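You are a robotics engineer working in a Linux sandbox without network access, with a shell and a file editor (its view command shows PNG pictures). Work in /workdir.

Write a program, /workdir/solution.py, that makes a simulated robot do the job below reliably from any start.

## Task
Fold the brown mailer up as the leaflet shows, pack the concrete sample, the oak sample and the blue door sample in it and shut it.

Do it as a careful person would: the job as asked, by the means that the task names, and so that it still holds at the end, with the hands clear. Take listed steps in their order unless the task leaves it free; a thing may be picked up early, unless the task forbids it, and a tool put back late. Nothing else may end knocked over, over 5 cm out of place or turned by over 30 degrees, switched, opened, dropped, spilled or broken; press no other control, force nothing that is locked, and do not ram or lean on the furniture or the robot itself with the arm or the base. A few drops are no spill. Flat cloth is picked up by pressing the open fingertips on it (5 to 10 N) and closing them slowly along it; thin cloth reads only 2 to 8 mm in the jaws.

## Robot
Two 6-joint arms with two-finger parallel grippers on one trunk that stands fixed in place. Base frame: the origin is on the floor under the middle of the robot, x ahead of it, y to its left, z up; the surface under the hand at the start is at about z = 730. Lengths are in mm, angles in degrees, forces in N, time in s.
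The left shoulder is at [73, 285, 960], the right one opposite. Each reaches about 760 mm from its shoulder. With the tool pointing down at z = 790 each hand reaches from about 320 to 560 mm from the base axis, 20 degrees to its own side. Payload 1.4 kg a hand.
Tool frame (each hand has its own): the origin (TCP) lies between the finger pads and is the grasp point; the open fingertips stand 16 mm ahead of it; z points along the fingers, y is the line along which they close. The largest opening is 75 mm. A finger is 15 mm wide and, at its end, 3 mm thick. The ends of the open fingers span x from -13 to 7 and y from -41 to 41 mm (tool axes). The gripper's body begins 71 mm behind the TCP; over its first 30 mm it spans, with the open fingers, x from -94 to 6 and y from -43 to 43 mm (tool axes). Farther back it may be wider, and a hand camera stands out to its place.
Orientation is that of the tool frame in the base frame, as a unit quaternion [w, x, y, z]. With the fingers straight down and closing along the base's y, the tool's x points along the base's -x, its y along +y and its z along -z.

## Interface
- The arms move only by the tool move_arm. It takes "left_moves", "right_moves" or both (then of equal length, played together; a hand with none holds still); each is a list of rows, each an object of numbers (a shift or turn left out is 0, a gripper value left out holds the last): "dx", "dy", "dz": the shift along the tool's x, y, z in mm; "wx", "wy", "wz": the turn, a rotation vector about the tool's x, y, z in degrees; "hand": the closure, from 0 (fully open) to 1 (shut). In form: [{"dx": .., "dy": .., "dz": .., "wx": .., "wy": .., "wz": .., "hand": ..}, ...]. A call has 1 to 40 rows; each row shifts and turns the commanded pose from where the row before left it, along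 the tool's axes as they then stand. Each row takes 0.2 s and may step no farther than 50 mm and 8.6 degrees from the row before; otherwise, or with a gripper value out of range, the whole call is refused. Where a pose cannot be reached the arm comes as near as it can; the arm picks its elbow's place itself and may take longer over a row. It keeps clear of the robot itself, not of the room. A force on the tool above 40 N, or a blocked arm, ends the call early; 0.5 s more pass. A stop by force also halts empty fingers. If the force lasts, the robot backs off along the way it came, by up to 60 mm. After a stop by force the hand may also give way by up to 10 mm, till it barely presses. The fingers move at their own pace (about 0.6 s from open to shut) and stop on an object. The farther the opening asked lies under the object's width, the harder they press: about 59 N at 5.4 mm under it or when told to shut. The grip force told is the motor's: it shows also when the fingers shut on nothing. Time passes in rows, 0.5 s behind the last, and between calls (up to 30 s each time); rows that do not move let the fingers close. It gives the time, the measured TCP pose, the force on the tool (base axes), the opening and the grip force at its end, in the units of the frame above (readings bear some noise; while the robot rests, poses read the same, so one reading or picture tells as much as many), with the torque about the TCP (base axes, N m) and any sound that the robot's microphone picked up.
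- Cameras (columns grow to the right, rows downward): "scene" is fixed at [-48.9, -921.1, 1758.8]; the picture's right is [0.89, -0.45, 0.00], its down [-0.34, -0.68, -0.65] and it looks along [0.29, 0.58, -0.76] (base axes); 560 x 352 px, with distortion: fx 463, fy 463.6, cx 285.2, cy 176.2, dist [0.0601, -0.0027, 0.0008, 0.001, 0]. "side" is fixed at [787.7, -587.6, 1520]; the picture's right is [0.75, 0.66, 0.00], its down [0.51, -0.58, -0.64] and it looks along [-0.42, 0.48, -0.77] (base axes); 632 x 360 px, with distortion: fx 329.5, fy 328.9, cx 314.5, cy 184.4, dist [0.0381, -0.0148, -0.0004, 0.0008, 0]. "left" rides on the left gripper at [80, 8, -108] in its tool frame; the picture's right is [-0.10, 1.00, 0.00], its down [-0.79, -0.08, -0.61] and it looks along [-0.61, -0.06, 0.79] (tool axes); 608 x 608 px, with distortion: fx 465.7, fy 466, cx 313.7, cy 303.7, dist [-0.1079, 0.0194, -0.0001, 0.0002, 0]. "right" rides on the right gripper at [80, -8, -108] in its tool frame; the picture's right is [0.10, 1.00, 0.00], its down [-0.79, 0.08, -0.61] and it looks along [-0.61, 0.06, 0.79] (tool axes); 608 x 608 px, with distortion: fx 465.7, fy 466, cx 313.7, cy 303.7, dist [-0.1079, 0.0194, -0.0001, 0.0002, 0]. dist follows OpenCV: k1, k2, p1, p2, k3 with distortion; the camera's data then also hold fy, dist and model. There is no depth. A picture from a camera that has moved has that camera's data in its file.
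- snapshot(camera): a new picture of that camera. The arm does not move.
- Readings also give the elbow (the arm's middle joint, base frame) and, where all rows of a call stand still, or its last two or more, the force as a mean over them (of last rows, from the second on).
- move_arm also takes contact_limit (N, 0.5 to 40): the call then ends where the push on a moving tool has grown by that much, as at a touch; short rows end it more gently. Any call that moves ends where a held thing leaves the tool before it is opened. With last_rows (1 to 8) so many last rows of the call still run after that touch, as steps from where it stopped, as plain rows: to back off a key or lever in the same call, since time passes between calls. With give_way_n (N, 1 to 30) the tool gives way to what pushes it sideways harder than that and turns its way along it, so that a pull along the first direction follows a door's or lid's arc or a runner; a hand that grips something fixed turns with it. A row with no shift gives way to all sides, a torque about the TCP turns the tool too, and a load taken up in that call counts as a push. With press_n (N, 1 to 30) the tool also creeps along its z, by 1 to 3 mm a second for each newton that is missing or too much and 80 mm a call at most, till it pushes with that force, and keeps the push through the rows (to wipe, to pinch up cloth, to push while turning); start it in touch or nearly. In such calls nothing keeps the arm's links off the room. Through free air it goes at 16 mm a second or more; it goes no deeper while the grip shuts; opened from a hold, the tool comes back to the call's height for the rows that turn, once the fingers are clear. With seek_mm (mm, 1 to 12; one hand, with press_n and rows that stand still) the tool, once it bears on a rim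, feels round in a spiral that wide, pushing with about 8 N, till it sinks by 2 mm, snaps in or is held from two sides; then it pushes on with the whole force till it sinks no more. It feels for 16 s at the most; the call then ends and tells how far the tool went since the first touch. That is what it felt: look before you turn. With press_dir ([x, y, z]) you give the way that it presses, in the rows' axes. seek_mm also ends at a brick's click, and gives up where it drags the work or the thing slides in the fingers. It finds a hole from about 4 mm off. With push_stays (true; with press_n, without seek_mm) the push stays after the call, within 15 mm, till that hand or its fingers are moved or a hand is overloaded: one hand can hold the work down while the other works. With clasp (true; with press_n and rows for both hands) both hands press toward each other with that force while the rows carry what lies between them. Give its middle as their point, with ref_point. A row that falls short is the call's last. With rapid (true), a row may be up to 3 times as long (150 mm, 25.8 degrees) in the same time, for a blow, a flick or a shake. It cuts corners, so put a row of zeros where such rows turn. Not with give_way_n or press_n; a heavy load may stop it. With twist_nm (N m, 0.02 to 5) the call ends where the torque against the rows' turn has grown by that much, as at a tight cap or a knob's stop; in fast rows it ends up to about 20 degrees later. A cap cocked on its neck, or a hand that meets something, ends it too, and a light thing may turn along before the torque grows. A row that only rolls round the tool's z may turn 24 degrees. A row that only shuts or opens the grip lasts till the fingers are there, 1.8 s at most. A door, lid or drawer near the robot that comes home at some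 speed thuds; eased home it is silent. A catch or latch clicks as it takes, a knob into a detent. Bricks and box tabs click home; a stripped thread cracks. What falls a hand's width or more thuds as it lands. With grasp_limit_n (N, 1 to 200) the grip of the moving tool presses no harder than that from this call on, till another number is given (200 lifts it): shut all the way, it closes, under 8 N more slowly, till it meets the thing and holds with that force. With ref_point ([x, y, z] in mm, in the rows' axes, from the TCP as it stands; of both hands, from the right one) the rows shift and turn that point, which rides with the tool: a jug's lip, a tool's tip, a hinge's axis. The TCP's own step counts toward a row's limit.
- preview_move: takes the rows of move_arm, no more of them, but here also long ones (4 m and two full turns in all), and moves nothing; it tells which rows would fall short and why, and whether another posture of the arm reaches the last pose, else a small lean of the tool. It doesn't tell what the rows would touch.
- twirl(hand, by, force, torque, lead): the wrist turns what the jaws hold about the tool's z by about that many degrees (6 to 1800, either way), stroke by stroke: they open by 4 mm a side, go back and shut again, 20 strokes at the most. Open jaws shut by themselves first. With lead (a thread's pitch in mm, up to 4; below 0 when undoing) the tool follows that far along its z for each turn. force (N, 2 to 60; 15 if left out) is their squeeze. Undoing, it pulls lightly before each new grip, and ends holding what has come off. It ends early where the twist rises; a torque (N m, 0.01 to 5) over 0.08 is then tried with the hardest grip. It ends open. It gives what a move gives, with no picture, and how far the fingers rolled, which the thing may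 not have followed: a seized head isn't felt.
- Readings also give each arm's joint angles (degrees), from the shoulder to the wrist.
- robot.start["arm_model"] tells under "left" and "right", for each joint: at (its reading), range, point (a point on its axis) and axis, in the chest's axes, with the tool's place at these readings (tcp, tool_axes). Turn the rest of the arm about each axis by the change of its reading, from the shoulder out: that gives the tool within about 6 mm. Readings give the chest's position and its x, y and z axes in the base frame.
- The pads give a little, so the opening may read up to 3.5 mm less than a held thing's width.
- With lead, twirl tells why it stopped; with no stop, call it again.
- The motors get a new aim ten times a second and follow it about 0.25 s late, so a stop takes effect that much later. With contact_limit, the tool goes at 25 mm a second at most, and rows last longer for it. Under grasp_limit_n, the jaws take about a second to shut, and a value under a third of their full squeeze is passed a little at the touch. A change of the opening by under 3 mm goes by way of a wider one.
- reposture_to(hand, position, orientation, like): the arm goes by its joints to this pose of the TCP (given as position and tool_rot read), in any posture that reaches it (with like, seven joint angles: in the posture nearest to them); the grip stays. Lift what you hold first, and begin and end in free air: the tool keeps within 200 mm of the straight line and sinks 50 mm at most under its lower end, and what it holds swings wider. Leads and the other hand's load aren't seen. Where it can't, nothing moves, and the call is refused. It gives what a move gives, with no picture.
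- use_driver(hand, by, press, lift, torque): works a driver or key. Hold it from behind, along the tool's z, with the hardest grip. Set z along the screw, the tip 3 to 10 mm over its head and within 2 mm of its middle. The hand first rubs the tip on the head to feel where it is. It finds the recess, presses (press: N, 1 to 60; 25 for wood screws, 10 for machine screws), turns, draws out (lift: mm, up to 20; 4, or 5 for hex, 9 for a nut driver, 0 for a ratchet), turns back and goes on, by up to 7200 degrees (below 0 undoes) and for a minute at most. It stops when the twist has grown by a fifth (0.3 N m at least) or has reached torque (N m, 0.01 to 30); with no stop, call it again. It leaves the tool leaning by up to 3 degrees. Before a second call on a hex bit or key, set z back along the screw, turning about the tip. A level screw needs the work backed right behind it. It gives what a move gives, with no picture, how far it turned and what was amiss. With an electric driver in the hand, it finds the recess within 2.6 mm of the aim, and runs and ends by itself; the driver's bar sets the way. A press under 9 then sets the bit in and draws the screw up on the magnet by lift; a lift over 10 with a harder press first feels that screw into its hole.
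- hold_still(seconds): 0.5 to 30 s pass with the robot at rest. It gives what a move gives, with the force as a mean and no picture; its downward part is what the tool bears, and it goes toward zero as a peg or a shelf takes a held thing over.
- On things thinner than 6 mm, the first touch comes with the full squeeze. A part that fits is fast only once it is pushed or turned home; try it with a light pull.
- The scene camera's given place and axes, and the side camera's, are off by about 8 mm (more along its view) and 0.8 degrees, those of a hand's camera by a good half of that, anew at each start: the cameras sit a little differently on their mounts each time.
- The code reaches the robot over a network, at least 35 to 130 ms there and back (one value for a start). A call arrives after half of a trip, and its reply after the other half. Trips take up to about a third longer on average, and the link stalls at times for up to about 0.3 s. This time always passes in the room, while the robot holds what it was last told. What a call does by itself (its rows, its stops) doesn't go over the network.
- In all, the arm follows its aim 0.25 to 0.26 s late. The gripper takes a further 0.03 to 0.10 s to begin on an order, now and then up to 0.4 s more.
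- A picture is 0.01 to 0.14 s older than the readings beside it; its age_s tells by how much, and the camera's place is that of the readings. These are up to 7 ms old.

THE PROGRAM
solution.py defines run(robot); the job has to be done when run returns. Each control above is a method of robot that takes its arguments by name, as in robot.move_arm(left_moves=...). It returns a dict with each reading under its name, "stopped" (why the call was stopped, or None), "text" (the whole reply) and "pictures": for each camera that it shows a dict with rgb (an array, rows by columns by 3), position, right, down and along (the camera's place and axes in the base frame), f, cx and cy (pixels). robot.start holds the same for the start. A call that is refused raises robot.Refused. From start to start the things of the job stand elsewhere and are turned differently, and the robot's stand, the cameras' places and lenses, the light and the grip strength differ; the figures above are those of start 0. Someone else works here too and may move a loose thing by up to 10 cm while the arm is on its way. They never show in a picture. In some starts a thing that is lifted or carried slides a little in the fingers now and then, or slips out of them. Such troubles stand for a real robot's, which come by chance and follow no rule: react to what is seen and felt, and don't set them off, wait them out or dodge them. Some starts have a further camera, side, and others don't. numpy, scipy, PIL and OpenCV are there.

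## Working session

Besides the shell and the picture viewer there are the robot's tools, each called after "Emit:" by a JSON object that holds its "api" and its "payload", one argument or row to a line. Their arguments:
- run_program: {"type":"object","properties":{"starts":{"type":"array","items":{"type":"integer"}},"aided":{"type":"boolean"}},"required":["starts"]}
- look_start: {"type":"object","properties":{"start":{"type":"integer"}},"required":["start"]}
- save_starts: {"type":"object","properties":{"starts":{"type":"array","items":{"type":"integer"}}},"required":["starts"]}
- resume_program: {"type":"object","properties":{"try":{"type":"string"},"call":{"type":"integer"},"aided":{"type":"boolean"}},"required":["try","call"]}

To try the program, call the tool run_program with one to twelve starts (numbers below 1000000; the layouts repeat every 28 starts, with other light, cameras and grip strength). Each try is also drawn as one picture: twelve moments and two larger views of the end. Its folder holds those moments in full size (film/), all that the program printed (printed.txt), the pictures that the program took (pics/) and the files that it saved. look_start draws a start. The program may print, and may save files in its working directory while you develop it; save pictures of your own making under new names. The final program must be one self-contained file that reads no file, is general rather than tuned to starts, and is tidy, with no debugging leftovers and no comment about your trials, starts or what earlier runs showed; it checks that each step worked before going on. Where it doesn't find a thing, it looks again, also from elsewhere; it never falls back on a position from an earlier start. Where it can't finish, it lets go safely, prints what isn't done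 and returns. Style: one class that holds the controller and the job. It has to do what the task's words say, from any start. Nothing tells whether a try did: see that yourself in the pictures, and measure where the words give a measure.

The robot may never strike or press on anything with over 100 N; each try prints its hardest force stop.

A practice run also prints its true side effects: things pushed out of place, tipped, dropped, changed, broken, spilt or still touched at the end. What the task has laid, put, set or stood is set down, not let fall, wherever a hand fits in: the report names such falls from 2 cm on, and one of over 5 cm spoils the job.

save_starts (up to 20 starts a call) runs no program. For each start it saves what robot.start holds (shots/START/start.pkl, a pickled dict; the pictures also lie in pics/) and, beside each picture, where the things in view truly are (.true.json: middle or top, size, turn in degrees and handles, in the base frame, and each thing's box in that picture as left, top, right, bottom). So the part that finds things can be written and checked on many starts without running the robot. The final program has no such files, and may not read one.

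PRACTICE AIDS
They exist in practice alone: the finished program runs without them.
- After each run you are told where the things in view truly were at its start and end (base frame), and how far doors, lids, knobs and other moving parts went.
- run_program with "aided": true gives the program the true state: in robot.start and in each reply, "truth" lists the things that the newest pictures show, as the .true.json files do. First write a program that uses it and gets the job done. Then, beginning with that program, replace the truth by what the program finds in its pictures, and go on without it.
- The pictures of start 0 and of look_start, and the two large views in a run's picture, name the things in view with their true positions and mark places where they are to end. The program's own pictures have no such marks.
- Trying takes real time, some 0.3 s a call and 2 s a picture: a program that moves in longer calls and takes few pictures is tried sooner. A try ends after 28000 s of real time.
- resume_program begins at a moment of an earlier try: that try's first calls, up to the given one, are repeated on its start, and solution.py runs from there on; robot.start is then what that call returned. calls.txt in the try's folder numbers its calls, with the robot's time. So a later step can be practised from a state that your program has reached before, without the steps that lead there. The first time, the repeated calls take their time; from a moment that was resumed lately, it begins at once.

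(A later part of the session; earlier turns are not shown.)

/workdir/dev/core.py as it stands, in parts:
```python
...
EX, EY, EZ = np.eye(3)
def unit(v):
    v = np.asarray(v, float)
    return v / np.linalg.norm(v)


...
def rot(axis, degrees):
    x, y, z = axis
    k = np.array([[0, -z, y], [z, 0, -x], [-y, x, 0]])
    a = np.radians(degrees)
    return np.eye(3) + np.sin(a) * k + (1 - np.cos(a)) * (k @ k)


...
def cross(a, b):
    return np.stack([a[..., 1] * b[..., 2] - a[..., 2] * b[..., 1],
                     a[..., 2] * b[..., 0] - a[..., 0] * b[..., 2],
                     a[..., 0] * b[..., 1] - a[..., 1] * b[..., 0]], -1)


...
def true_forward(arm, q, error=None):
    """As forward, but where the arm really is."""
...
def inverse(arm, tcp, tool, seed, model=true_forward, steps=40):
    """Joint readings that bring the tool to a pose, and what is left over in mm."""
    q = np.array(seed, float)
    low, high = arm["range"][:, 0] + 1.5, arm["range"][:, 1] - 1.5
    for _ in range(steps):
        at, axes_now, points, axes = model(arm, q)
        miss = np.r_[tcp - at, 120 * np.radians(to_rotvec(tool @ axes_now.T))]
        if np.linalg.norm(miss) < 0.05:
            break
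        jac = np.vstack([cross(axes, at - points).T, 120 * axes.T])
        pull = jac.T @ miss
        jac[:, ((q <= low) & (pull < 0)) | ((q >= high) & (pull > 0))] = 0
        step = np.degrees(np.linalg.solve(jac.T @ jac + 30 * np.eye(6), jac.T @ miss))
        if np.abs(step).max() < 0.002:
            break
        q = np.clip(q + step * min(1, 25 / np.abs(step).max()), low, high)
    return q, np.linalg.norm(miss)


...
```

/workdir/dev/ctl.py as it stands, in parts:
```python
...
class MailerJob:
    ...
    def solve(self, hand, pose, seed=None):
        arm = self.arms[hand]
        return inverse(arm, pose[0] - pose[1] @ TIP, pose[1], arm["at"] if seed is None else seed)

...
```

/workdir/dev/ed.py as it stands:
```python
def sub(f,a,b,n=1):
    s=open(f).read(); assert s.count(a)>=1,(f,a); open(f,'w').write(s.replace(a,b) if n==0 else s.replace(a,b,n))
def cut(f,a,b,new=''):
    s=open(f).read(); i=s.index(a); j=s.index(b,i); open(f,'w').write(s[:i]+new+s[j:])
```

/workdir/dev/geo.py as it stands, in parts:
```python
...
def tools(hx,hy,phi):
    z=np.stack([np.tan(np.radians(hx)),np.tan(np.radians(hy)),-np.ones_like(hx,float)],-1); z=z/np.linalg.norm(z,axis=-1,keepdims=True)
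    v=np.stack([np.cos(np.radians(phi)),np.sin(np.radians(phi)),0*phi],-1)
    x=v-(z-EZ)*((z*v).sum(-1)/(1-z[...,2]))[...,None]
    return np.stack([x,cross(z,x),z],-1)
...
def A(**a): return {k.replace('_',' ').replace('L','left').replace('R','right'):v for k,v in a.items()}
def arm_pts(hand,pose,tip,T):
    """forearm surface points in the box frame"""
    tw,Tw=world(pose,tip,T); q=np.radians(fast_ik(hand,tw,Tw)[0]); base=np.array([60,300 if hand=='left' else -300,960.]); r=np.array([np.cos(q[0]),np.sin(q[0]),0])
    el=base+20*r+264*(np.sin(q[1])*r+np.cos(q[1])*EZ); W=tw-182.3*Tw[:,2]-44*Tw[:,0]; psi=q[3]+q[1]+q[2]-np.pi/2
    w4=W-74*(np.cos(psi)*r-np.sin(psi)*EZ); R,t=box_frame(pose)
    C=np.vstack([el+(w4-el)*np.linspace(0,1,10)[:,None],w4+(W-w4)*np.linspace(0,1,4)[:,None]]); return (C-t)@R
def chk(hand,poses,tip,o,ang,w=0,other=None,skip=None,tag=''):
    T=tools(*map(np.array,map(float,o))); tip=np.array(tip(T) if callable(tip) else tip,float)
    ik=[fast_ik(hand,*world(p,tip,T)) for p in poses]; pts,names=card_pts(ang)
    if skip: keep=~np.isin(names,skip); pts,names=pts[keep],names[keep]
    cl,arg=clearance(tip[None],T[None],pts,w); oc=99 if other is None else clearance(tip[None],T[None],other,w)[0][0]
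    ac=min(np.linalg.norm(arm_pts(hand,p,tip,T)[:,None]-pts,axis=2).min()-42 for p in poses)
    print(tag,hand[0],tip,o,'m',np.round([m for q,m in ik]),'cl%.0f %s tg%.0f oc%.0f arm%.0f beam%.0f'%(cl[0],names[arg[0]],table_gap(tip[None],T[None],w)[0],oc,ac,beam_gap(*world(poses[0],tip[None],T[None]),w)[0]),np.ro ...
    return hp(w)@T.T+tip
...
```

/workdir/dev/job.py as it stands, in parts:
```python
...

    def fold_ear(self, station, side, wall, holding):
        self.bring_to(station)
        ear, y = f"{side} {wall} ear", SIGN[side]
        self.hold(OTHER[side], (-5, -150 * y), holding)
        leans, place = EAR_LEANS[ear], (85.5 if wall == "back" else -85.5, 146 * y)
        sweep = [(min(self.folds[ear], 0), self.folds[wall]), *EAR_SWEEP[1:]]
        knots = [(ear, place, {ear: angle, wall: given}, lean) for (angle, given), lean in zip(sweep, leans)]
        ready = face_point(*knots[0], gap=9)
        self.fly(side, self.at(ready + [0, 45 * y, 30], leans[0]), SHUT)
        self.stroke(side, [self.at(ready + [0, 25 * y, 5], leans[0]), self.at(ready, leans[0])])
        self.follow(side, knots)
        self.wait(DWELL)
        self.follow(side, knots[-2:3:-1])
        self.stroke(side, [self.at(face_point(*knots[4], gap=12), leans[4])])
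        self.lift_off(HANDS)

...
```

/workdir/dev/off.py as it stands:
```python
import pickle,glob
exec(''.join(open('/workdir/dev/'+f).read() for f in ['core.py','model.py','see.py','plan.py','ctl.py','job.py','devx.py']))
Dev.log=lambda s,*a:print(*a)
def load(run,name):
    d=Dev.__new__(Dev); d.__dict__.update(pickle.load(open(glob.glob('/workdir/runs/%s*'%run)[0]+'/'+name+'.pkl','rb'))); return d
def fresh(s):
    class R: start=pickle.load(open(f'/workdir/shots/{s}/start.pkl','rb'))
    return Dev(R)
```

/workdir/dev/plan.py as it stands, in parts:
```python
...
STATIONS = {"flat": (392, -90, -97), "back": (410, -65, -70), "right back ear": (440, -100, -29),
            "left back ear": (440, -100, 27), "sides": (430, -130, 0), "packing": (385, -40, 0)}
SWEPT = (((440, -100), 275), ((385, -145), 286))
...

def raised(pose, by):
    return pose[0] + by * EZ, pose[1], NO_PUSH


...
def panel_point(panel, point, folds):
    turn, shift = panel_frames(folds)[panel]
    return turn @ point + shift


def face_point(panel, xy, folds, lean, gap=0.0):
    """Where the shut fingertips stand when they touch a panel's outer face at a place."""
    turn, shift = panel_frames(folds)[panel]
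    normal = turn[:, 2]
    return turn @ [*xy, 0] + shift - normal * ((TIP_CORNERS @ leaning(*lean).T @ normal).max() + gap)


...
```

```bash
cd /workdir/runs && for r in 06[789]_*; do for s in right left; do c=$(echo $s | cut -c1 | tr a-z A-Z); awk -v s="$s" -v c="$c" -v r="$r" '/STEP roll the/{on=($0 ~ s); if(on){n++; if(n==1) printf "%s %s: ", r, c}} on&&n==1&&/steer|>lock /{ for(i=1;i<=NF;i++){ if($i ~ "^"c"t=") t=substr($i,4); if($i ~ "^"c"i=") k=substr($i,4)}; m++; if(m>6) printf "%s/%s%s ", t,k, ($0 ~ /click/ ? "*" : "") } END{if(n) print ""}' $r/log.txt | cut -c1-150; done; done
```

```text
067_start29 R: 39/42 69/41 88/38 99/40 99/54 98/61 71/109 82/98* 82/98 
067_start29 L: 42/38 83/35 94/32 98/41 99/54 99/58 69/111 81/99* 82/98 82/98 82/98 82/98 82/98 82/98 82/98 82/98 82/98 82/98 82/98 82/98 
067_start30 R: 39/39 74/37 91/34 95/45 98/54 98/59 70/110 81/99* 82/98 
067_start30 L: 39/38 79/36 93/33 98/53 99/54 99/56 68/112 82/99* 82/98 82/98 82/98 82/98 82/98 82/98 82/98 82/98 
067_start31 R: 45/37 75/36 92/33 99/40 99/55 99/59 70/110 82/98* 82/98 
067_start31 L: 41/40 84/37 93/34 99/42 99/53 99/57 68/112 81/99* 82/99 82/99 82/99 82/99 82/99 82/99 82/99 82/99 
067_start34 R: 41/37 76/35 89/36 92/47 94/59 95/65 69/111 81/100* 81/99 
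067_start34 L: 38/36 83/33 97/30 98/42 98/54 98/59 68/112 80/100* 81/99 81/99 81/99 81/99 81/99 81/99 81/99 81/99 81/99 81/99 81/99 81/99 
067_start35 R: 37/43 68/42 85/39 99/40 99/52 99/56 68/112 82/98* 82/98 
067_start35 L: 44/38 87/34 96/30 98/44 97/56 98/58 69/111 80/100* 81/99 81/99 81/99 81/99 81/99 81/99 81/99 81/99 
067_start36 R: 33/44 64/43 82/41 98/40 99/53 99/56 70/110 83/98* 83/97 
067_start36 L: 46/38 81/36 94/33 99/41 98/53 99/58 68/112 80/100* 81/99 81/99 81/99 81/99 81/99 81/99 81/99 81/99 
067_start37 R: 40/39 71/39 88/36 98/41 99/53 99/59 69/111 82/98* 82/98 
067_start37 L: 46/36 85/33 98/30 99/41 99/52 99/57 69/111 81/100* 81/99 
067_start39 R: 45/37 71/36 90/34 98/41 99/54 99/59 71/110 82/99* 82/98 
067_start39 L: 47/38 79/37 93/34 99/42 99/54 99/58 69/111 81/99* 82/97 82/97 82/97 82/97 82/97 82/97 82/97 82/97 
068_start32 R: 47/37 67/41 70/55 66/75 65/91 64/96 66/114 63/117 64/115 64/115 64/116 67/113 71/102 71/103 69/111 73/108 80/99* 
068_start32 L: 47/36 74/36 87/38 89/55 90/63 90/68 67/113 80/100 80/100* 80/100 80/100 80/100 80/100 80/100 80/100 80/100 80/100 80/100 
068_start33 R: 45/39 70/38 92/36 98/43 98/55 98/60 72/109 81/99* 82/98 
068_start33 L: 47/36 72/36 90/34 98/45 99/54 99/57 72/108 81/99* 83/98 83/98 83/98 83/98 83/98 83/98 83/98 83/98 83/98 83/98 83/98 83/98 83/98 83/98 8
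068_start38 R: 40/39 68/39 88/36 97/42 99/53 99/59 69/111 82/98* 82/98 
068_start38 L: 42/36 82/34 95/31 98/42 98/55 98/59 69/111 80/100* 82/98 82/98 82/98 82/98 82/98 82/98 82/98 82/98 82/98 82/98 82/98 82/98 82/98 82/98 
068_start40 R: 44/38 73/37 90/34 99/40 99/54 99/58 72/108 83/97* 83/96 
068_start40 L: 46/36 86/33 97/30 98/42 98/55 98/59 72/101 69/112 70/108 70/108 68/112 81/100* 84/97 84/97 84/97 84/97 84/97 84/97 84/97 84/97 84/97 84
068_start52 R: 40/38 78/37 93/34 96/44 98/56 98/60 75/106 82/99* 82/98 
068_start52 L: 37/38 77/36 91/34 98/40 98/54 98/57 70/110 81/99* 81/98 81/98 81/98 81/98 81/98 81/98 81/98 81/98 81/98 81/98 
068_start54 R: 45/38 68/38 90/36 99/42 99/50 99/59 71/109 82/99* 83/97 
068_start54 L: 47/36 75/36 89/35 99/42 99/53 99/57 69/111 81/100* 82/98 82/98 82/98 82/98 82/98 82/98 82/98 82/98 82/98 82/98 
068_start55 R: 42/38 75/37 91/34 99/40 98/56 98/60 69/111 82/98* 82/98 
068_start55 L: 50/34 81/32 96/30 99/41 99/55 99/57 69/111 82/99* 82/98 82/98 82/98 82/98 82/98 82/98 82/98 82/98 82/98 82/98 
068_start65 R: 37/42 73/40 90/36 96/45 98/55 98/60 69/111 82/98* 82/97 
068_start65 L: 47/34 83/32 97/29 98/41 98/57 98/60 68/112 81/99* 82/98 82/98 82/98 82/98 82/98 82/98 82/98 82/98 82/98 82/98 
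068_start67 R: 44/39 74/38 93/35 98/42 98/56 98/59 70/110 81/99* 81/98 
068_start67 L: 50/37 78/36 95/33 99/43 99/52 99/59 69/111 82/99* 82/98 82/98 82/98 82/98 82/98 82/98 82/98 82/98 82/98 82/98 
069_start41 R: 36/43 68/42 83/39 99/39 99/53 99/58 74/98 75/97 75/97 75/97 70/110 71/109 70/108 70/108 70/110 81/99* 83/97 
069_start41 L: 43/39 75/38 90/36 99/42 98/55 98/60 68/112 81/99* 81/98 81/98 81/98 81/98 81/98 81/98 81/98 81/98 81/98 81/98 
069_start42 R: 42/38 71/38 89/35 97/43 99/53 99/58 70/110 82/98* 82/98 
069_start42 L: 44/38 75/37 92/35 98/41 98/55 98/58 68/112 81/99* 82/98 82/98 82/98 82/98 82/98 82/98 82/98 82/98 82/98 82/98 
069_start43 R: 41/40 68/40 72/52 70/72 68/88 68/92 69/111 69/111 65/115 65/113 65/115 67/113 69/106 68/111 72/108 76/104 80/100* 
069_start43 L: 
069_start44 R: 42/40 67/40 71/56 79/63 82/73 82/78 68/112 69/111 69/109 69/109 69/111 69/111 69/109 69/109 69/111 69/111 69/109 69/109 69/111 69/111 6
069_start45 R: 39/38 76/37 92/33 99/40 99/53 99/59 72/108 83/98* 84/95 
069_start45 L: 41/38 76/37 88/36 90/51 90/63 90/67 68/112 80/100 82/98* 82/98 82/98 82/98 82/98 82/98 82/98 82/98 82/98 82/98 
069_start46 R: 41/40 72/39 90/36 95/46 97/56 98/61 69/111 81/100* 81/99 
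069_start46 L: 40/38 73/37 88/36 90/50 90/61 91/65 69/111 80/100 80/100* 80/100 80/100 80/100 80/100 80/100 80/100 80/100 80/100 80/100 
069_start47 R: 38/41 70/40 85/38 98/40 99/52 99/56 69/111 81/99* 82/99 
069_start47 L: 43/38 82/35 95/32 99/41 98/53 98/58 69/111 81/100* 82/98 82/98 82/98 82/98 82/98 82/98 82/98 82/98 82/98 82/98 
069_start49 R: 40/40 72/39 88/36 99/40 98/55 98/60 70/110 81/99* 81/98 
069_start49 L: 44/37 86/36 89/39 90/54 90/64 91/65 68/112 81/100* 80/99 80/99 80/99 80/99 80/99 80/99 80/99 80/99 80/99 80/99 
069_start51 R: 
069_start53 R: 41/38 68/37 87/35 97/41 98/54 99/59 71/109 82/98* 82/98 
069_start53 L: 41/38 74/38 90/35 99/41 99/54 99/57 69/111 81/99* 82/97 82/97 82/97 82/97 82/97 82/97 82/97 82/97 82/97 82/97 
069_start56 R: 45/38 76/37 92/34 99/41 99/54 99/59 70/110 82/98* 82/98 
069_start56 L: 44/38 85/35 95/31 99/41 99/53 99/56 68/112 82/98* 82/98 82/98 82/98 82/98 82/98 82/98 82/98 82/98 82/98 82/98 
069_start78 R: 42/38 76/36 92/33 99/41 99/56 99/59 69/111 82/98* 82/97 
069_start78 L: 44/37 89/34 97/30 98/43 98/54 98/59 69/111 81/100* 83/97 83/97 83/97 83/97 83/97 83/97 84/97 84/97 84/97 84/97 
```

```bash
cd /workdir/runs && for r in 068_start32 069_start43 069_start45 069_start41; do echo == $r; awk '/STEP roll the right/{f=1} /STEP roll the left/{f=0} f&&/LOOK|steer/' $r/log.txt | sed 's/roll_side>steer>glide//' | cut -c1-110 | head -12 | sed -n '1p;6,12p'; done;  for r in 06[789]_*; do awk -v r="$r" '/STEP roll the right/{f=1} f&&/LOOK/&&!n++{match($0,/off \[[^]]*\]/); printf "%s %s", substr(r,10), substr($0,RSTART+3,RLENGTH-3)} f&&/steer/{for(i=1;i<=NF;i++) if($i~/^Rt=/) t=substr($i,4)} f&&/>lock/&&!m++{printf " t%s | ", t}' $r/log.txt; done
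```

```text
== 068_start32
726 LOOK 21 [ 443.4 -130.9    4. ] off [-2.5 -0.9 -0. ] n [0.2] Li=15+3 Lfe=84-12 Lbe=87-9 back=86+2 front=80+
743     r(11 -100 105) e(-2 1 0) F(-2 0 1) w6 Ro=89 Rt=5 Ri=21 Rfe=89 
744     r(13 -95 92) e(-2 2 -0) F(-2 -2 4) w32 Ro=90 Rt=17 Ri=36 Rfe=90 
745     r(13 -90 76) e(-3 -2 -4) F(-0 -1 2) w41 Rt=47 Ri=37 Rbe=92 Rfe=92 
747     r(19 -86 62) e(4 -6 -1) F(0 -1 3) w45 Lbe=89 Rt=67 Ri=41 Rbe=91 Rfe=94 
748     r(19 -85 52) e(5 -5 2) F(1 0 3) w45 Rt=70 Ri=55 Rfe=95 
750     r(17 -85 40) e(5 -1 4) F(-0 -1 3) w42 box(-4 1 -2) Ro=88 Rt=66 Ri=75 Rfe=89 back=87 
751     r(14 -88 29) e(2 3 2) F(1 -1 2) w33 Ro=90 Rt=65 Ri=91 Rfe=92 
== 069_start43
663 LOOK 21 [ 441.5 -134.4    5.1] off [-4.1 -6.2  0.9] n [0.1] front=80+17 Lfe=89-17 back=87+4 Lbe=86-22 lid=
680     r(12 -100 105) e(-1 1 0) F(2 -2 -1) w6 Ro=88 Rt=6 Ri=22 
682     r(12 -95 92) e(-3 3 -1) F(-0 -2 6) w32 box(-5 -5 -1) Rfe=90 Ro=90 Rt=14 Ri=35 Rbe=90 Lbe=88 
683     r(13 -89 77) e(-3 -2 -4) F(-0 0 3) w41 Rfe=91 Rt=41 Ri=40 
684     r(20 -87 62) e(4 -7 -1) F(1 1 3) w45 Rfe=93 Rt=68 
685     r(18 -85 52) e(4 -5 2) F(2 -0 2) w45 Ro=89 Rt=72 Ri=52 
686     r(18 -84 40) e(5 0 4) F(1 -1 3) w40 Rfe=92 Ro=90 Rt=70 Ri=72 back=88 
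688     r(12 -87 27) e(0 4 -0) F(-2 -1 2) w34 Rfe=89 Ro=89 Rt=68 Ri=88 
== 069_start45
659 LOOK 18 [ 447.8 -134.     6.6] off [-3.7  1.5  0.4] n [0.] front=86+5 lid=-2-2 back=87+1 tuck=14+3 Lfe=85-
676     r(12 -101 105) e(-0 1 1) F(1 -1 -0) w6 Rfe=89 Rt=5 Ri=22 Ro=87 Lbe=85 
677     r(15 -96 92) e(-0 1 -0) F(0 -1 4) w32 Rfe=90 Rt=13 Ri=34 Ro=90 
678     r(15 -90 79) e(-1 -3 -2) F(0 -1 3) w41 Rt=39 Ri=38 
680     r(15 -89 60) e(0 -9 -3) F(3 -1 1) w45 Rt=76 Ri=37 
681     r(16 -82 48) e(2 -2 -1) F(0 -1 2) w45 Rt=92 Ri=33 
682     r(16 -84 41) e(4 1 5) F(-1 -0 4) w40 Rt=99 Ri=40 back=88 
683     r(17 -86 31) e(5 5 4) F(-1 1 4) w34 Ri=53 
== 069_start41
682 LOOK 20 [ 438.8 -130.7    1.5] off [-1.9 -3.2  0.5] n [0.7] front=86+8 Lfe=84-13 Li=16+3 Lbe=89-3 back=86+
699     r(12 -100 106) e(-1 1 1) F(0 -1 0) w6 Ro=86 Rt=6 Ri=24 
700     r(12 -95 93) e(-3 2 -0) F(0 -1 4) w31 Rfe=90 Ro=90 Rt=11 Ri=33 Lbe=90 Rbe=90 
701     r(13 -89 77) e(-2 -2 -4) F(1 -1 3) w42 Rt=36 Ri=43 
703     r(16 -89 60) e(1 -8 -3) F(-1 0 3) w45 Rt=68 Ri=42 
704     r(17 -83 51) e(3 -3 1) F(1 0 2) w45 Rt=83 Ri=39 
706     r(18 -82 41) e(6 2 5) F(0 -1 2) w39 Rt=99 back=87 
707     r(17 -86 31) e(5 5 4) F(-0 -0 3) w33 box(-3 -2 -1) Ri=53 
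29  [-3.  -0.1  0.6] t99 | 30  [ 1.4 -5.   0.7] t98 | 31  [-0.5 -0.7  0.4] t99 | 34  [-4.   2.7 -0.2] t94 | 35  [-1.1 -3.3  0.1] t99 | 36  [-0.  -0.7 -0.1] t99 | 37  [-0.3  3.8  0.8] t99 | 39  [0.1 4.6 0.8] t99 | 32  [-2.5 -0.9 -0. ] t65 | 33  [-1.7  1.7  0.9] t98 | 38  [-1.2  1.1  0.1] t99 | 40  [-1.9  1.1  0.5] t99 | 52  [-0.3  0.4  0.8] t98 | 54  [0.8 2.3 0.3] t99 | 55  [-3.2  2.9  0.7] t98 | 65  [-1.7 -2.4  0.7] t98 | 67  [-0.6  3.8  0.9] t98 | 41  [-1.9 -3.2  0.5] t99 | 42  [-4.  -1.   0.2] t99 | 43  [-4.1 -6.2  0.9] t68 | 44  [-1.5 -2.4  0.3] t82 | 45  [-3.7  1.5  0.4] t99 | 46  [-0.   4.   0.5] t97 | 47  [-3.6 -2.9 -0.1] t99 | 49  [-0.  -1.2  1. ] t98 | 51  [-1.8 -3.5  0.2] t14 | 53  [-1.   5.9  0.1] t98 | 56  [-4.6 -3.3  0.4] t99 | 78  [-2.9 -3.4  0.6] t99 | 
```

```bash
cd /workdir/runs && for r in 068_start32 069_start43 069_start44; do echo == $r; awk '/MARK front/{f=1} /steer/{f=0} f&&/ front=/&&!/LOOK/{n=$2; match($0,/ front=[0-9]*/); printf "%s:%s%s | ", $1, n, substr($0,RSTART+6,RLENGTH-6)}' $r/log.txt | sed 's/fold_ear/fe/g' | cut -c1-1200; echo; done; for r in 06[789]_*; do awk '/STEP roll the right/{f=1} f&&/LOOK/&&!n++{match($0,/ front=[0-9]*/); printf "%s ", substr($0,RSTART+7,RLENGTH-7)}' $r/log.txt; done
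```

```text
== 068_start32
371:carry=87 | 376:carry=86 | 408:Lbe=-4=85 | 432:carry=86 | 435:carry=87 | 436:carry=86 | 495:fe>follow=78 | 501:Lfe=148=77 | 523:carry=87 | 526:carry=86 | 548:fe>follow=78 | 599:look>park>watch_from=76 | 611:carry=86 | 664:peel_side>peel>braced=80 | 

== 069_start43
313:carry=87 | 314:carry=86 | 374:carry=87 | 375:carry=86 | 434:fe>follow=73 | 460:carry=87 | 463:carry=86 | 486:fe>follow=78 | 536:look>park>watch_from=76 | 548:carry=86 | 601:peel_side>peel>braced=80 | 

== 069_start44
402:carry=87 | 405:carry=86 | 406:carry=85 | 440:front=84=84 | 467:carry=86 | 472:carry=85 | 532:fe>follow=77 | 538:front=76=76 | 560:carry=87 | 564:carry=86 | 565:carry=85 | 587:fe>follow=77 | 641:look>park>watch_from=74 | 654:carry=86 | 657:carry=87 | 658:carry=86 | 679:peel_side>peel>braced=85 | 

86 85 86 84 86 86 86 85 80 86 85 86 85 86 86 85 86 86 85 80 85 86 85 86 86 85 86 86 86 
```

```bash
cd /workdir/runs && grep -E "^6[56][0-9] " 068_start32/log.txt | cut -c1-170 | head -14; echo;  grep -E "^(59[0-9]|60[0-9]) " 069_start43/log.txt | cut -c1-170 | head -14; grep -B12 -A3 "STOP" 069_start43/log.txt | cut -c1-150
```

```text
651    hold>press_on>fly l(-35 161 65) e(1 0 2) F(-1 1 1) w0  
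654    peel_side>hold>press_on l(-30 156 -1) e(-4 6 -6) F(1 0 25) w0  
656    peel_side>peel>fly r(-19 -226 58) e(1 -0 1) F(-1 0 1) w75  
657    peel_side>peel r(-19 -220 15) e(1 1 1) F(-1 0 0) w75  
659    peel_side>peel>braced r(-20 -214 6) e(0 2 0) F(-0 -13 6) w75 l(-28 152 0) e(-3 2 -5) F(-0 6 23) w0 Rt=0 
662    peel_side>peel>braced r(-12 -162 22) e(5 35 -16) F(2 1 2) w75 l(-28 154 -0) e(-3 4 -5) F(0 6 24) w0 Rt=1 Ri=1 Rbe=122 Rfe=124 
664    peel_side>peel>braced r(-19 -212 24) e(-1 1 -1) F(-1 0 0) w75 l(-29 156 -1) e(-4 6 -6) F(0 1 26) w0 Rbe=91 Rfe=88 front=80 
665    peel_side>peel r(-19 -229 72) e(-1 -0 0) F(0 0 -2) w75  
668    peel_side>peel>lift_off l(-36 161 74) e(1 -1 1) F(0 -2 -1) w0  

591    peel_side>hold>press_on l(-30 155 1) e(-5 5 -4) F(1 1 27) w0  
593    peel_side>peel>fly r(-20 -226 57) e(0 -0 1) F(-3 2 1) w75  
594    peel_side>peel r(-20 -221 15) e(0 -0 1) F(0 -0 1) w75  
596    peel_side>peel>braced r(-19 -204 9) e(1 12 3) F(1 -8 11) w75 l(-30 152 2) e(-5 2 -3) F(-0 7 28) w0 Rt=0 
599    peel_side>peel>braced r(-12 -162 21) e(5 34 -17) F(-2 -2 4) w75 l(-30 153 2) e(-5 3 -3) F(-0 5 26) w0 Rfe=127 Rbe=120 
601    peel_side>peel>braced r(-18 -212 24) e(0 1 -1) F(1 1 -1) w75 l(-31 154 0) e(-6 4 -5) F(-1 2 26) w0 front=80 Rfe=89 Rbe=89 
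603    peel_side>peel r(-20 -229 71) e(-1 -1 -1) F(-0 0 -1) w75  
605    peel_side>peel>lift_off l(-37 160 74) e(0 -2 1) F(1 -2 -1) w0  
608    look>park>watch_from l(-160 252 341) e(1 -0 -1) F(0 0 -2) w75 back=67 
722    look>park>watch_from r(-176 -142 323) e(-1 -1 0) F(1 0 1) w75  
723 LOOK 22 [ 436.5 -131.5    4.2] off [-3.  -7.3 -0.2] n [0.1] front=84+0 Rfe=90-1 Ro=90+2 Rt=80+4 Lfe=89-17 Ri=100-3 back=89+2 Rbe=90+0 Lbe=85-21 li
725     box(-3 -7 -0)  
725 MARK right {'front': 84, 'Rfe': 90, 'Ro': 90, 'Rt': 80, 'Lfe': 89, 'Ri': 100, 'back': 89, 'Rbe': 90, 'Lo': 0, 'Lt': 1, 'Lbe': 85, 'Rw': 0, 'Li': 1
725 STEP roll the left side wall
728    roll_side>straddle>fly r(-57 -100 103) e(0 -0 1) F(0 -0 1) w40  
729    roll_side>straddle r(9 -100 22) e(-1 -1 0) F(-1 1 1) w40  
731    roll_side>brace r(10 -99 21) e(0 0 0) F(0 -0 -0) w19  
732    roll_side>brace r(5 -100 16) e(-5 -0 -4) F(-4 0 25) w9 box(-3 -5 -0)  
732 LOOK 23 [ 435.4 -131.4    4.1] off [-1.8 -5.5 -0.1] n [0.] front=84-1 Rt=80+3 Lfe=89-17 Ri=100-3 back=89+1 Rbe=90-2 Lbe=85-21 lid=-4-2 tuck=15+3
736    roll_side>slip_under>fly l(-1 279 49) e(-1 0 1) F(-2 1 0) w0  
737    roll_side>slip_under l(-0 263 12) e(-0 0 1) F(-1 0 1) w0  
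738 STOP stopped in row 6 (left hand): the force on the tool passed its limit at 40 N (the readings are from after the stop); the commanded pose is no
739    roll_side>slip_under l(-0 247 8) e(-0 0 -0) F(0 0 0) w0 box(1 -6 -0) tilt1  
740    withdraw>let_go l(-0 247 8) e(-0 0 -0) F(-0 0 -1) w0 tilt1  
741    withdraw>let_go l(-0 246 10) e(0 -1 2) F(0 0 1) w12 tilt1 Lt=2 Li=20 
```

```bash
cd /workdir/runs && grep -B5 -A4 "STOP" 069_start56/log.txt | cut -c1-190; grep -A5 -E "^[0-9]+ close blue" 069_start49/log.txt | tail -24 | cut -c1-130 | head -9; grep -h -c "STEP lift the .* side" 06[789]*/log.txt | tr '\n' ' '; echo; grep -h -c "STEP lift the tuck" 06[789]*/log.txt | tr '\n' ' '; echo;  grep -h -c "STEP lift the front" 06[789]*/log.txt | tr '\n' ' '; echo; grep -h -c "STEP fold the .* ear" 06[789]*/log.txt | tr '\n' ' '; echo; grep -h -c "STEP move" 06[789]*/log.txt | tr '\n' ' '; echo; grep -h -E "CROWDED|MISS" 069*/log.txt | cut -c1-80
```

```text
178 STEP move the mailer
178 slide [ 320.4 -159.1    1.6] 27 47 [array([20., 40.,  5.]), array([220., -80.,   5.])]
184    drag>press_on>fly l(10 53 65) e(-2 -0 3) F(-2 4 1) w0 box(-4 -3 -1)  
187    drag>press_on>fly r(208 -82 66) e(1 -0 2) F(-3 0 0) w0  
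189    slide_blank>drag>press_on l(17 43 2) e(-3 3 -3) F(-3 2 14) w0 r(218 -81 4) e(-2 -1 -1) F(2 -0 17) w0  
195 STOP stopped in row 28 (right hand): the force on the tool passed its limit at 40 N (the readings are from after the stop); the commanded pose is now the measured one
197    slide_blank>drag l(89 54 6) e(0 -0 0) F(2 -2 2) w0 r(77 -179 6) e(2 -0 1) F(2 -1 1) w0 box(23 37 -50)  
197    withdraw>let_go l(89 54 6) e(0 -0 0) F(2 -2 1) w0  
198    withdraw>let_go l(88 53 6) e(-0 -1 0) F(2 -2 0) w12  
200    withdraw>let_go>lift_off l(65 79 92) e(-0 -2 -1) F(3 -1 -2) w12  
94    transfer>grasp l(-183 198 7) e(-0 -0 1) F(2 0 2) w47  
96    set_aside>transfer l(-222 203 45) e(-1 -1 -1) F(2 1 -1) w47  
97    transfer>set_sample_down l(-223 202 17) e(-1 -2 -1) F(-0 -0 1) w47  
--
101 close blue [455.5 211.5 -12. ] 2,-0/-0 0.84
101 aside oak [620.5 198.   60. ] 27 (0, 28, -9) [552.  190.  -12.6]
105    grasp>close_look>fly l(-101 270 86) e(0 1 1) F(-2 -1 -0) w69  
105 close oak [623.  196.5  57.8] 2,-2/-0 0.88
106    transfer>grasp l(-99 315 33) e(-2 2 3) F(4 3 -1) w69  
2 2 2 2 2 2 2 2 0 3 2 2 2 0 0 2 2 2 2 2 2 2 3 3 2 2 2 2 2 2 2 2 
1 1 1 2 1 1 1 1 0 1 1 2 1 0 0 1 1 1 1 1 1 1 1 1 1 1 2 3 2 1 1 1 
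1 2 1 2 1 1 1 1 0 1 1 1 1 0 0 1 1 1 1 1 1 1 1 1 1 1 1 2 1 1 1 1 
4 4 4 4 4 4 4 4 0 4 4 4 4 0 0 4 4 4 4 4 4 4 4 4 4 4 4 4 4 4 4 4 
11 10 10 10 10 9 10 12 3 10 12 11 12 0 0 12 9 13 11 11 10 10 11 11 9 11 11 11 10 11 11 10 
569 MISS left [414.  68. 768.] 23.3 [ 42.  74.  38.  86. 123.  44.]
1008 MISS left [ 431.   21. 1038.] 25.1 [ 46.  41.  37.  86. 108. -49.]
744 MISS fly right [ 482. -412.  778.] 4.6 [-30.  77.  36.  86.  43. -42.]
721 MISS fly right [ 554. -406.  778.] 32.9 [-25.  84.  18.  83.  46. -40.]
767 MISS fly right [ 542. -406.  778.] 26.2 [-26.  85.  18.  86.  45. -41.]
```

```bash
cd /workdir/runs && grep -B4 -A5 -E "^[0-9]+ MISS left" 069*/log.txt | cut -c1-200; grep -B3 -A6 -E "^[0-9]+ close blue" 069_start49/log.txt | tail -32 | cut -c1-130 | head -14
```

```text
069_start43/log.txt-563    peel_side>hold>press_on r(-28 -153 1) e(-3 -3 -4) F(-1 0 19) w0  
069_start43/log.txt-566    peel_side>peel>fly l(-21 225 58) e(-1 -1 1) F(-2 1 1) w75  
069_start43/log.txt-567    peel_side>peel l(-20 220 15) e(0 -1 1) F(-2 1 2) w75  
069_start43/log.txt-569    peel_side>peel>braced l(-23 212 7) e(-3 -4 2) F(-1 13 6) w75 r(-27 -150 1) e(-2 -0 -4) F(1 -6 20) w0  
069_start43/log.txt:569 MISS left [414.  68. 768.] 23.3 [ 42.  74.  38.  86. 123.  44.]
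069_start43/log.txt-572    peel_side>peel>braced l(-19 193 35) e(-1 -4 -2) F(-0 8 6) w75 r(-27 -151 1) e(-2 -1 -4) F(-0 -5 21) w0 Lfe=89 Lt=8 Li=43 
069_start43/log.txt-574    peel_side>peel>braced l(-20 214 23) e(-1 1 -2) F(-2 0 -1) w75 r(-28 -153 1) e(-3 -3 -4) F(0 0 21) w0 box(-6 -7 1) Lt=1 Li=19 
069_start43/log.txt-575    peel_side>peel l(-18 228 71) e(0 -0 -1) F(0 -1 -3) w75  
069_start43/log.txt-578    peel_side>peel>lift_off r(-37 -162 72) e(0 0 -0) F(0 -0 -1) w0  
069_start43/log.txt-581    look>park>watch_from r(-154 -161 322) e(-1 0 -1) F(0 1 -1) w75  
--
069_start43/log.txt-1004    fold_wing>follow r(38 -113 150) e(1 -0 -0) F(-2 0 1) w0 Rw=91 
069_start43/log.txt-1006    fold_wing>lift_off r(27 -145 211) e(0 -0 -1) F(-0 0 -0) w0  
069_start43/log.txt-1007    fold_wing>let_go l(76 65 223) e(-2 1 0) F(-3 4 -0) w2 box(9 -7 -0) lid=-4 tuck=32 
069_start43/log.txt-1008    fold_wing>let_go l(77 64 222) e(-1 -0 -1) F(0 0 -1) w30 lid=-2 tuck=18 
069_start43/log.txt:1008 MISS left [ 431.   21. 1038.] 25.1 [ 46.  41.  37.  86. 108. -49.]
069_start43/log.txt-1010    fold_wing>let_go>lift_off l(35 64 305) e(1 -1 -2) F(-0 0 -1) w30  
069_start43/log.txt-1012    look>park>watch_from l(-132 162 343) e(0 0 1) F(1 -0 2) w75  
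069_start43/log.txt-1017    look>park>watch_from r(-111 -249 323) e(0 1 1) F(0 -0 1) w75  
069_start43/log.txt-1017 LOOK 34 [406.4 -40.2  -1. ] off [-2.2 -8.9 -0. ] n [0.6] front=86+1 Rt=80+3 back=87+2 Rw=91+2 lid=-2-2 tuck=18+0
069_start43/log.txt-1017 STEP bend the tuck flap
99    transfer>set_sample_down l(-221 203 6) e(0 -0 0) F(-1 0 0) w52  
100    clear_one>set_aside l(-222 202 34) e(-1 -2 -2) F(1 0 -0) w52  
101    set_aside>close_look>fly l(-259 182 86) e(-2 1 0) F(2 0 -1) w69  
101 close blue [455.5 211.5 -12. ] 2,-0/-0 0.84
101 aside oak [620.5 198.   60. ] 27 (0, 28, -9) [552.  190.  -12.6]
105    grasp>close_look>fly l(-101 270 86) e(0 1 1) F(-2 -1 -0) w69  
105 close oak [623.  196.5  57.8] 2,-2/-0 0.88
106    transfer>grasp l(-99 315 33) e(-2 2 3) F(4 3 -1) w69  
108    transfer>grasp l(-98 314 9) e(-1 0 3) F(-3 -1 6) w69  
109    transfer>grasp l(-98 313 8) e(-2 -0 2) F(1 1 4) w48  
--
990    look>park>watch_from l(-120 176 329) e(-1 1 2) F(1 -1 1) w75  
991 LOOK 31 [386.1 -42.8  -0.1] off [ 0.9 -1.2  0.1] n [0.] front=86-0 back=84+1
994    grasp>close_look>fly l(28 265 88) e(-1 1 2) F(1 0 1) w69 box(1 -1 0)  
```

```bash
cd /workdir/dev && grep -E "^5[56][0-9] LOOK" ../runs/069_start43/log.txt | cut -c1-100; cat > c.py <<'E'
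exec(open('off.py').read())
d=load('069_start43','ears'); arm=d.arms['left']
q0=np.array([42.,74,38,86,123,44])
tcp,tool=true_forward(arm,q0)[:2]
for dr in (0,3,6,10,15):
  for dp in (0,2,5):
    out=unit([*(tcp-arm['point'][0])[:2],0]); T=rot(cross(EZ,out),dp)@tool
    res=[inverse(arm,tcp+dr*out,T,q0+[0,-3,6,-4,0,0],steps=n) for n in (10,38,39,40)]
    print(dr,dp,[ (round(m,1),round(q[2])) for q,m in res])
E
python c.py | sed 's/np.float64//g'
```

```text
557 LOOK 17 [ 432.8 -128.1    0.3] off [-2.8 -6.9  0.7] n [0.1] front=86+1 back=68+2
0 0 [((0.0), 38), ((0.0), 38), ((0.0), 38), ((0.0), 38)]
0 2 [((3.1), 37), ((3.1), 37), ((3.1), 37), ((3.1), 37)]
0 5 [((47.5), 40), ((47.5), 40), ((10.1), 22), ((47.5), 40)]
3 0 [((0.6), 36), ((0.6), 36), ((0.6), 36), ((0.6), 36)]
3 2 [((26.6), 37), ((26.6), 37), ((4.3), 28), ((26.6), 37)]
3 5 [((52.2), 39), ((52.2), 39), ((12.0), 19), ((52.2), 39)]
6 0 [((1.6), 35), ((1.6), 35), ((1.6), 35), ((1.6), 35)]
6 2 [((32.9), 36), ((32.9), 36), ((5.6), 24), ((32.9), 36)]
6 5 [((52.1), 39), ((52.1), 39), ((13.1), 18), ((52.1), 39)]
10 0 [((2.9), 34), ((2.9), 34), ((2.9), 34), ((2.9), 34)]
10 2 [((40.7), 36), ((40.7), 36), ((7.7), 20), ((40.7), 36)]
10 5 [((51.5), 37), ((51.5), 37), ((14.0), 18), ((51.5), 37)]
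15 0 [((4.5), 33), ((4.5), 33), ((4.5), 33), ((4.5), 33)]
15 2 [((43.1), 35), ((43.1), 35), ((9.8), 18), ((43.1), 35)]
15 5 [((52.2), 18), ((39.6), 35), ((14.3), 18), ((52.2), 18)]
```

```bash
cd /workdir/dev && python - <<'E'
from ed import *
cut('core.py','''        jac = np.vstack([cross(axes, at - points).T, 120 * axes.T])''','''        if np.abs(step).max() < 0.002''','''        jac, free = np.vstack([cross(axes, at - points).T, 120 * axes.T]), np.ones(6, bool)
        while True:
            step = np.degrees(np.linalg.solve((jac * free).T @ (jac * free) + 30 * np.eye(6), (jac * free).T @ miss))
            stuck = free & (((q <= low) & (step < 0)) | ((q >= high) & (step > 0)))
            if not stuck.any():
                break
            free &= ~stuck
''')
E
python c.py | sed 's/np.float64//g'; sed -n '/^def inverse/,/^def make_camera/p' core.py
```

```text
0 0 [((0.0), 38), ((0.0), 38), ((0.0), 38), ((0.0), 38)]
0 2 [((3.1), 37), ((3.1), 37), ((3.1), 37), ((3.1), 37)]
0 5 [((8.2), 38), ((8.2), 38), ((8.2), 38), ((8.2), 38)]
3 0 [((0.6), 36), ((0.6), 36), ((0.6), 36), ((0.6), 36)]
3 2 [((4.0), 36), ((4.0), 36), ((4.0), 36), ((4.0), 36)]
3 5 [((9.1), 37), ((9.1), 37), ((9.1), 37), ((9.1), 37)]
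6 0 [((1.6), 35), ((1.6), 35), ((1.6), 35), ((1.6), 35)]
6 2 [((5.0), 36), ((5.0), 36), ((5.0), 36), ((5.0), 36)]
6 5 [((10.1), 36), ((10.1), 36), ((10.1), 36), ((10.1), 36)]
10 0 [((2.9), 34), ((2.9), 34), ((2.9), 34), ((2.9), 34)]
10 2 [((6.3), 34), ((6.3), 34), ((6.3), 34), ((6.3), 34)]
10 5 [((11.4), 35), ((11.4), 35), ((11.4), 35), ((11.4), 35)]
15 0 [((4.5), 33), ((4.5), 33), ((4.5), 33), ((4.5), 33)]
15 2 [((7.9), 33), ((7.9), 33), ((7.9), 33), ((7.9), 33)]
15 5 [((13.0), 33), ((13.0), 33), ((13.0), 33), ((13.0), 33)]
def inverse(arm, tcp, tool, seed, model=true_forward, steps=40):
    """Joint readings that bring the tool to a pose, and what is left over in mm."""
    q = np.array(seed, float)
    low, high = arm["range"][:, 0] + 1.5, arm["range"][:, 1] - 1.5
    for _ in range(steps):
        at, axes_now, points, axes = model(arm, q)
        miss = np.r_[tcp - at, 120 * np.radians(to_rotvec(tool @ axes_now.T))]
        if np.linalg.norm(miss) < 0.05:
            break
        jac, free = np.vstack([cross(axes, at - points).T, 120 * axes.T]), np.ones(6, bool)
        while True:
            step = np.degrees(np.linalg.solve((jac * free).T @ (jac * free) + 30 * np.eye(6), (jac * free).T @ miss))
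            stuck = free & (((q <= low) & (step < 0)) | ((q >= high) & (step > 0)))
            if not stuck.any():
                break
            free &= ~stuck
        if np.abs(step).max() < 0.002:
            break
        q = np.clip(q + step * min(1, 25 / np.abs(step).max()), low, high)
    return q, np.linalg.norm(miss)


def make_camera(picture):
```

```bash
cd /workdir/dev && cat > c.py <<'E'
exec(open('geo.py').read())
exec(open('plan.py').read().split('def face_point')[0].split('def raised')[1].join(['def raised','']).replace('NO_PUSH','0'))
P=[(430,-130,0),(444,-138,4),(420,-120,-4)]
base=dict(front=86,back=87,L_front_ear=85,L_back_ear=90,R_front_ear=88,R_back_ear=89,R_inner=14,L_inner=14,tuck=14)
ang=A(**base,lid=11)
tip=panel_point('left back ear',[101,133,1.5],{'back':87,'left back ear':90})
H=chk('left',P,tip,(45,0,180),ang,w=0,skip=['left back ear'])
H=np.vstack([H,arm_pts('left',P[0],tip,tools(*map(np.array,(45.,0.,180.))))])
for lean in ((62,5,180),(50,5,180),(55,10,180)):
  for lid,gap in ((12,45),(12,0),(-10,0),(-26,0),(0,45)):
    ang=A(**base,lid=lid if not gap else 11)
    tip=panel_point('tuck',[300,-20,6+gap],dict(back=87,lid=lid,tuck=12))
    chk('right',P,tip,lean,ang,other=H)
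E
python c.py
```

```text
 l [ 30.6 100.   42.7] (45, 0, 180) m [57. 54. 59.] cl-7 lid tg45 oc99 arm63 beam116 [-47.  45.  96.   5. 121. -38.]
 r [-16.1 -20.  217.6] (62, 5, 180) m [34. 34. 36.] cl40 tuck tg174 oc25 arm159 beam88 [ 33. -12. 141.  -7.  63.  18.]
 r [ 25.9 -20.  233.8] (62, 5, 180) m [43. 44. 44.] cl-5 tuck tg191 oc43 arm129 beam132 [ 29.  -5. 132.  -6.  67.  16.]
 r [ 88.5 -20.  236.9] (62, 5, 180) m [56. 58. 55.] cl2 tuck tg194 oc49 arm135 beam189 [ 24.   7. 119.  -6.  71.  13.]
 r [132.5 -20.  224.2] (62, 5, 180) m [64. 67. 63.] cl6 tuck tg181 oc57 arm140 beam226 [ 21.  16. 111.  -8.  74.  12.]
 r [ 15.5 -20.  231.4] (62, 5, 180) m [41. 42. 42.] cl8 tuck tg188 oc37 arm138 beam122 [ 30.  -7. 134.  -6.  66.  16.]
 r [-16.1 -20.  217.6] (50, 5, 180) m [47. 47. 47.] cl36 tuck tg207 oc32 arm148 beam111 [ 30.  -8. 128.  12.  71.  21.]
 r [ 25.9 -20.  233.8] (50, 5, 180) m [57. 58. 57.] cl-6 tuck tg223 oc51 arm127 beam153 [ 26.  -1. 118.  14.  73.  19.]
 r [ 88.5 -20.  236.9] (50, 5, 180) m [71. 73. 69.] cl-0 tuck tg226 oc55 arm131 beam205 [ 22.  11. 104.  15.  77.  16.]
 r [132.5 -20.  224.2] (50, 5, 180) m [73. 73. 72.] cl2 tuck tg213 oc68 arm136 beam238 [20. 21. 95. 15. 78. 14.]
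 r [ 15.5 -20.  231.4] (50, 5, 180) m [54. 56. 55.] cl5 tuck tg221 oc50 arm134 beam143 [ 27.  -3. 121.  14.  73.  19.]
 r [-16.1 -20.  217.6] (55, 10, 180) m [40. 41. 41.] cl38 tuck tg194 oc34 arm152 beam101 [ 29. -11. 135.   3.  72.  20.]
 r [ 25.9 -20.  233.8] (55, 10, 180) m [50. 51. 50.] cl-6 tuck tg210 oc54 arm127 beam143 [ 25.  -4. 125.   5.  75.  18.]
 r [ 88.5 -20.  236.9] (55, 10, 180) m [63. 66. 62.] cl1 tuck tg213 oc56 arm132 beam197 [ 21.   8. 112.   5.  78.  15.]
 r [132.5 -20.  224.2] (55, 10, 180) m [72. 75. 69.] cl5 tuck tg200 oc67 arm137 beam232 [ 19.  18. 103.   4.  80.  14.]
 r [ 15.5 -20.  231.4] (55, 10, 180) m [47. 49. 47.] cl6 tuck tg207 oc49 arm135 beam134 [ 26.  -6. 128.   5.  74.  18.]
```

```bash
cd /workdir/dev && wc -l *.py | tail -40 && cat build.py && cat ed.py
```

```text
    18 e5.py
    22 e6.py
    24 e7.py
    15 e8.py
    13 e9.py
     4 ed.py
    17 ev.py
    26 ev2.py
    57 flat.py
   168 geo.py
   722 job.py
   557 job_v1.py
   617 job_v2.py
   680 job_v3.py
   722 job_v4.py
    12 k1.py
    17 k2.py
    40 kin.py
    20 lay.py
    12 lk.py
   120 model.py
    15 mont.py
     8 o1.py
     8 off.py
     9 p1.py
     6 p2.py
     9 p3.py
     6 p4.py
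    99 plan.py
    86 plan_v2.py
    86 plan_v3.py
    89 plan_v4.py
   280 see.py
   277 see_v2.py
   280 see_v3.py
    35 vis.py
     4 x.py
    31 x_drag.py
    18 x_front.py
  7582 total
import sys,base64,zlib,os,pickle,re,glob
os.chdir('/workdir/dev')
src=''.join(open(f).read() for f in ['core.py','model.py','see.py','plan.py','ctl.py','job.py'])
if sys.argv[1]=='final':
    src=''.join(l for l in src.splitlines(True) if not l.rstrip().endswith('# dev'))+'\n\ndef run(robot):\n    MailerJob(robot).work()\n'
else: src+=open('devx.py').read()+open(sys.argv[1]).read()
if len(sys.argv)>2:
    run=glob.glob('/workdir/runs/%s*'%sys.argv[2])[0]; raw=open(run+'/'+sys.argv[3]+'.pkl','rb').read()
    src+='\nSTATE=%r\n'%base64.b64encode(zlib.compress(raw)).decode()
    t=pickle.loads(raw)['_t']; L=open(run+'/calls.txt').read().split('\n')
    print(run.split('/')[-1],t,[l[:60] for l in L if re.search(r'\b%s\b'%re.escape('%.1f'%t),l)])
compile(src,'s','exec'); open('/workdir/solution.py','w').write(src)
def sub(f,a,b,n=1):
    s=open(f).read(); assert s.count(a)>=1,(f,a); open(f,'w').write(s.replace(a,b) if n==0 else s.replace(a,b,n))
def cut(f,a,b,new=''):
    s=open(f).read(); i=s.index(a); j=s.index(b,i); open(f,'w').write(s[:i]+new+s[j:])
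```

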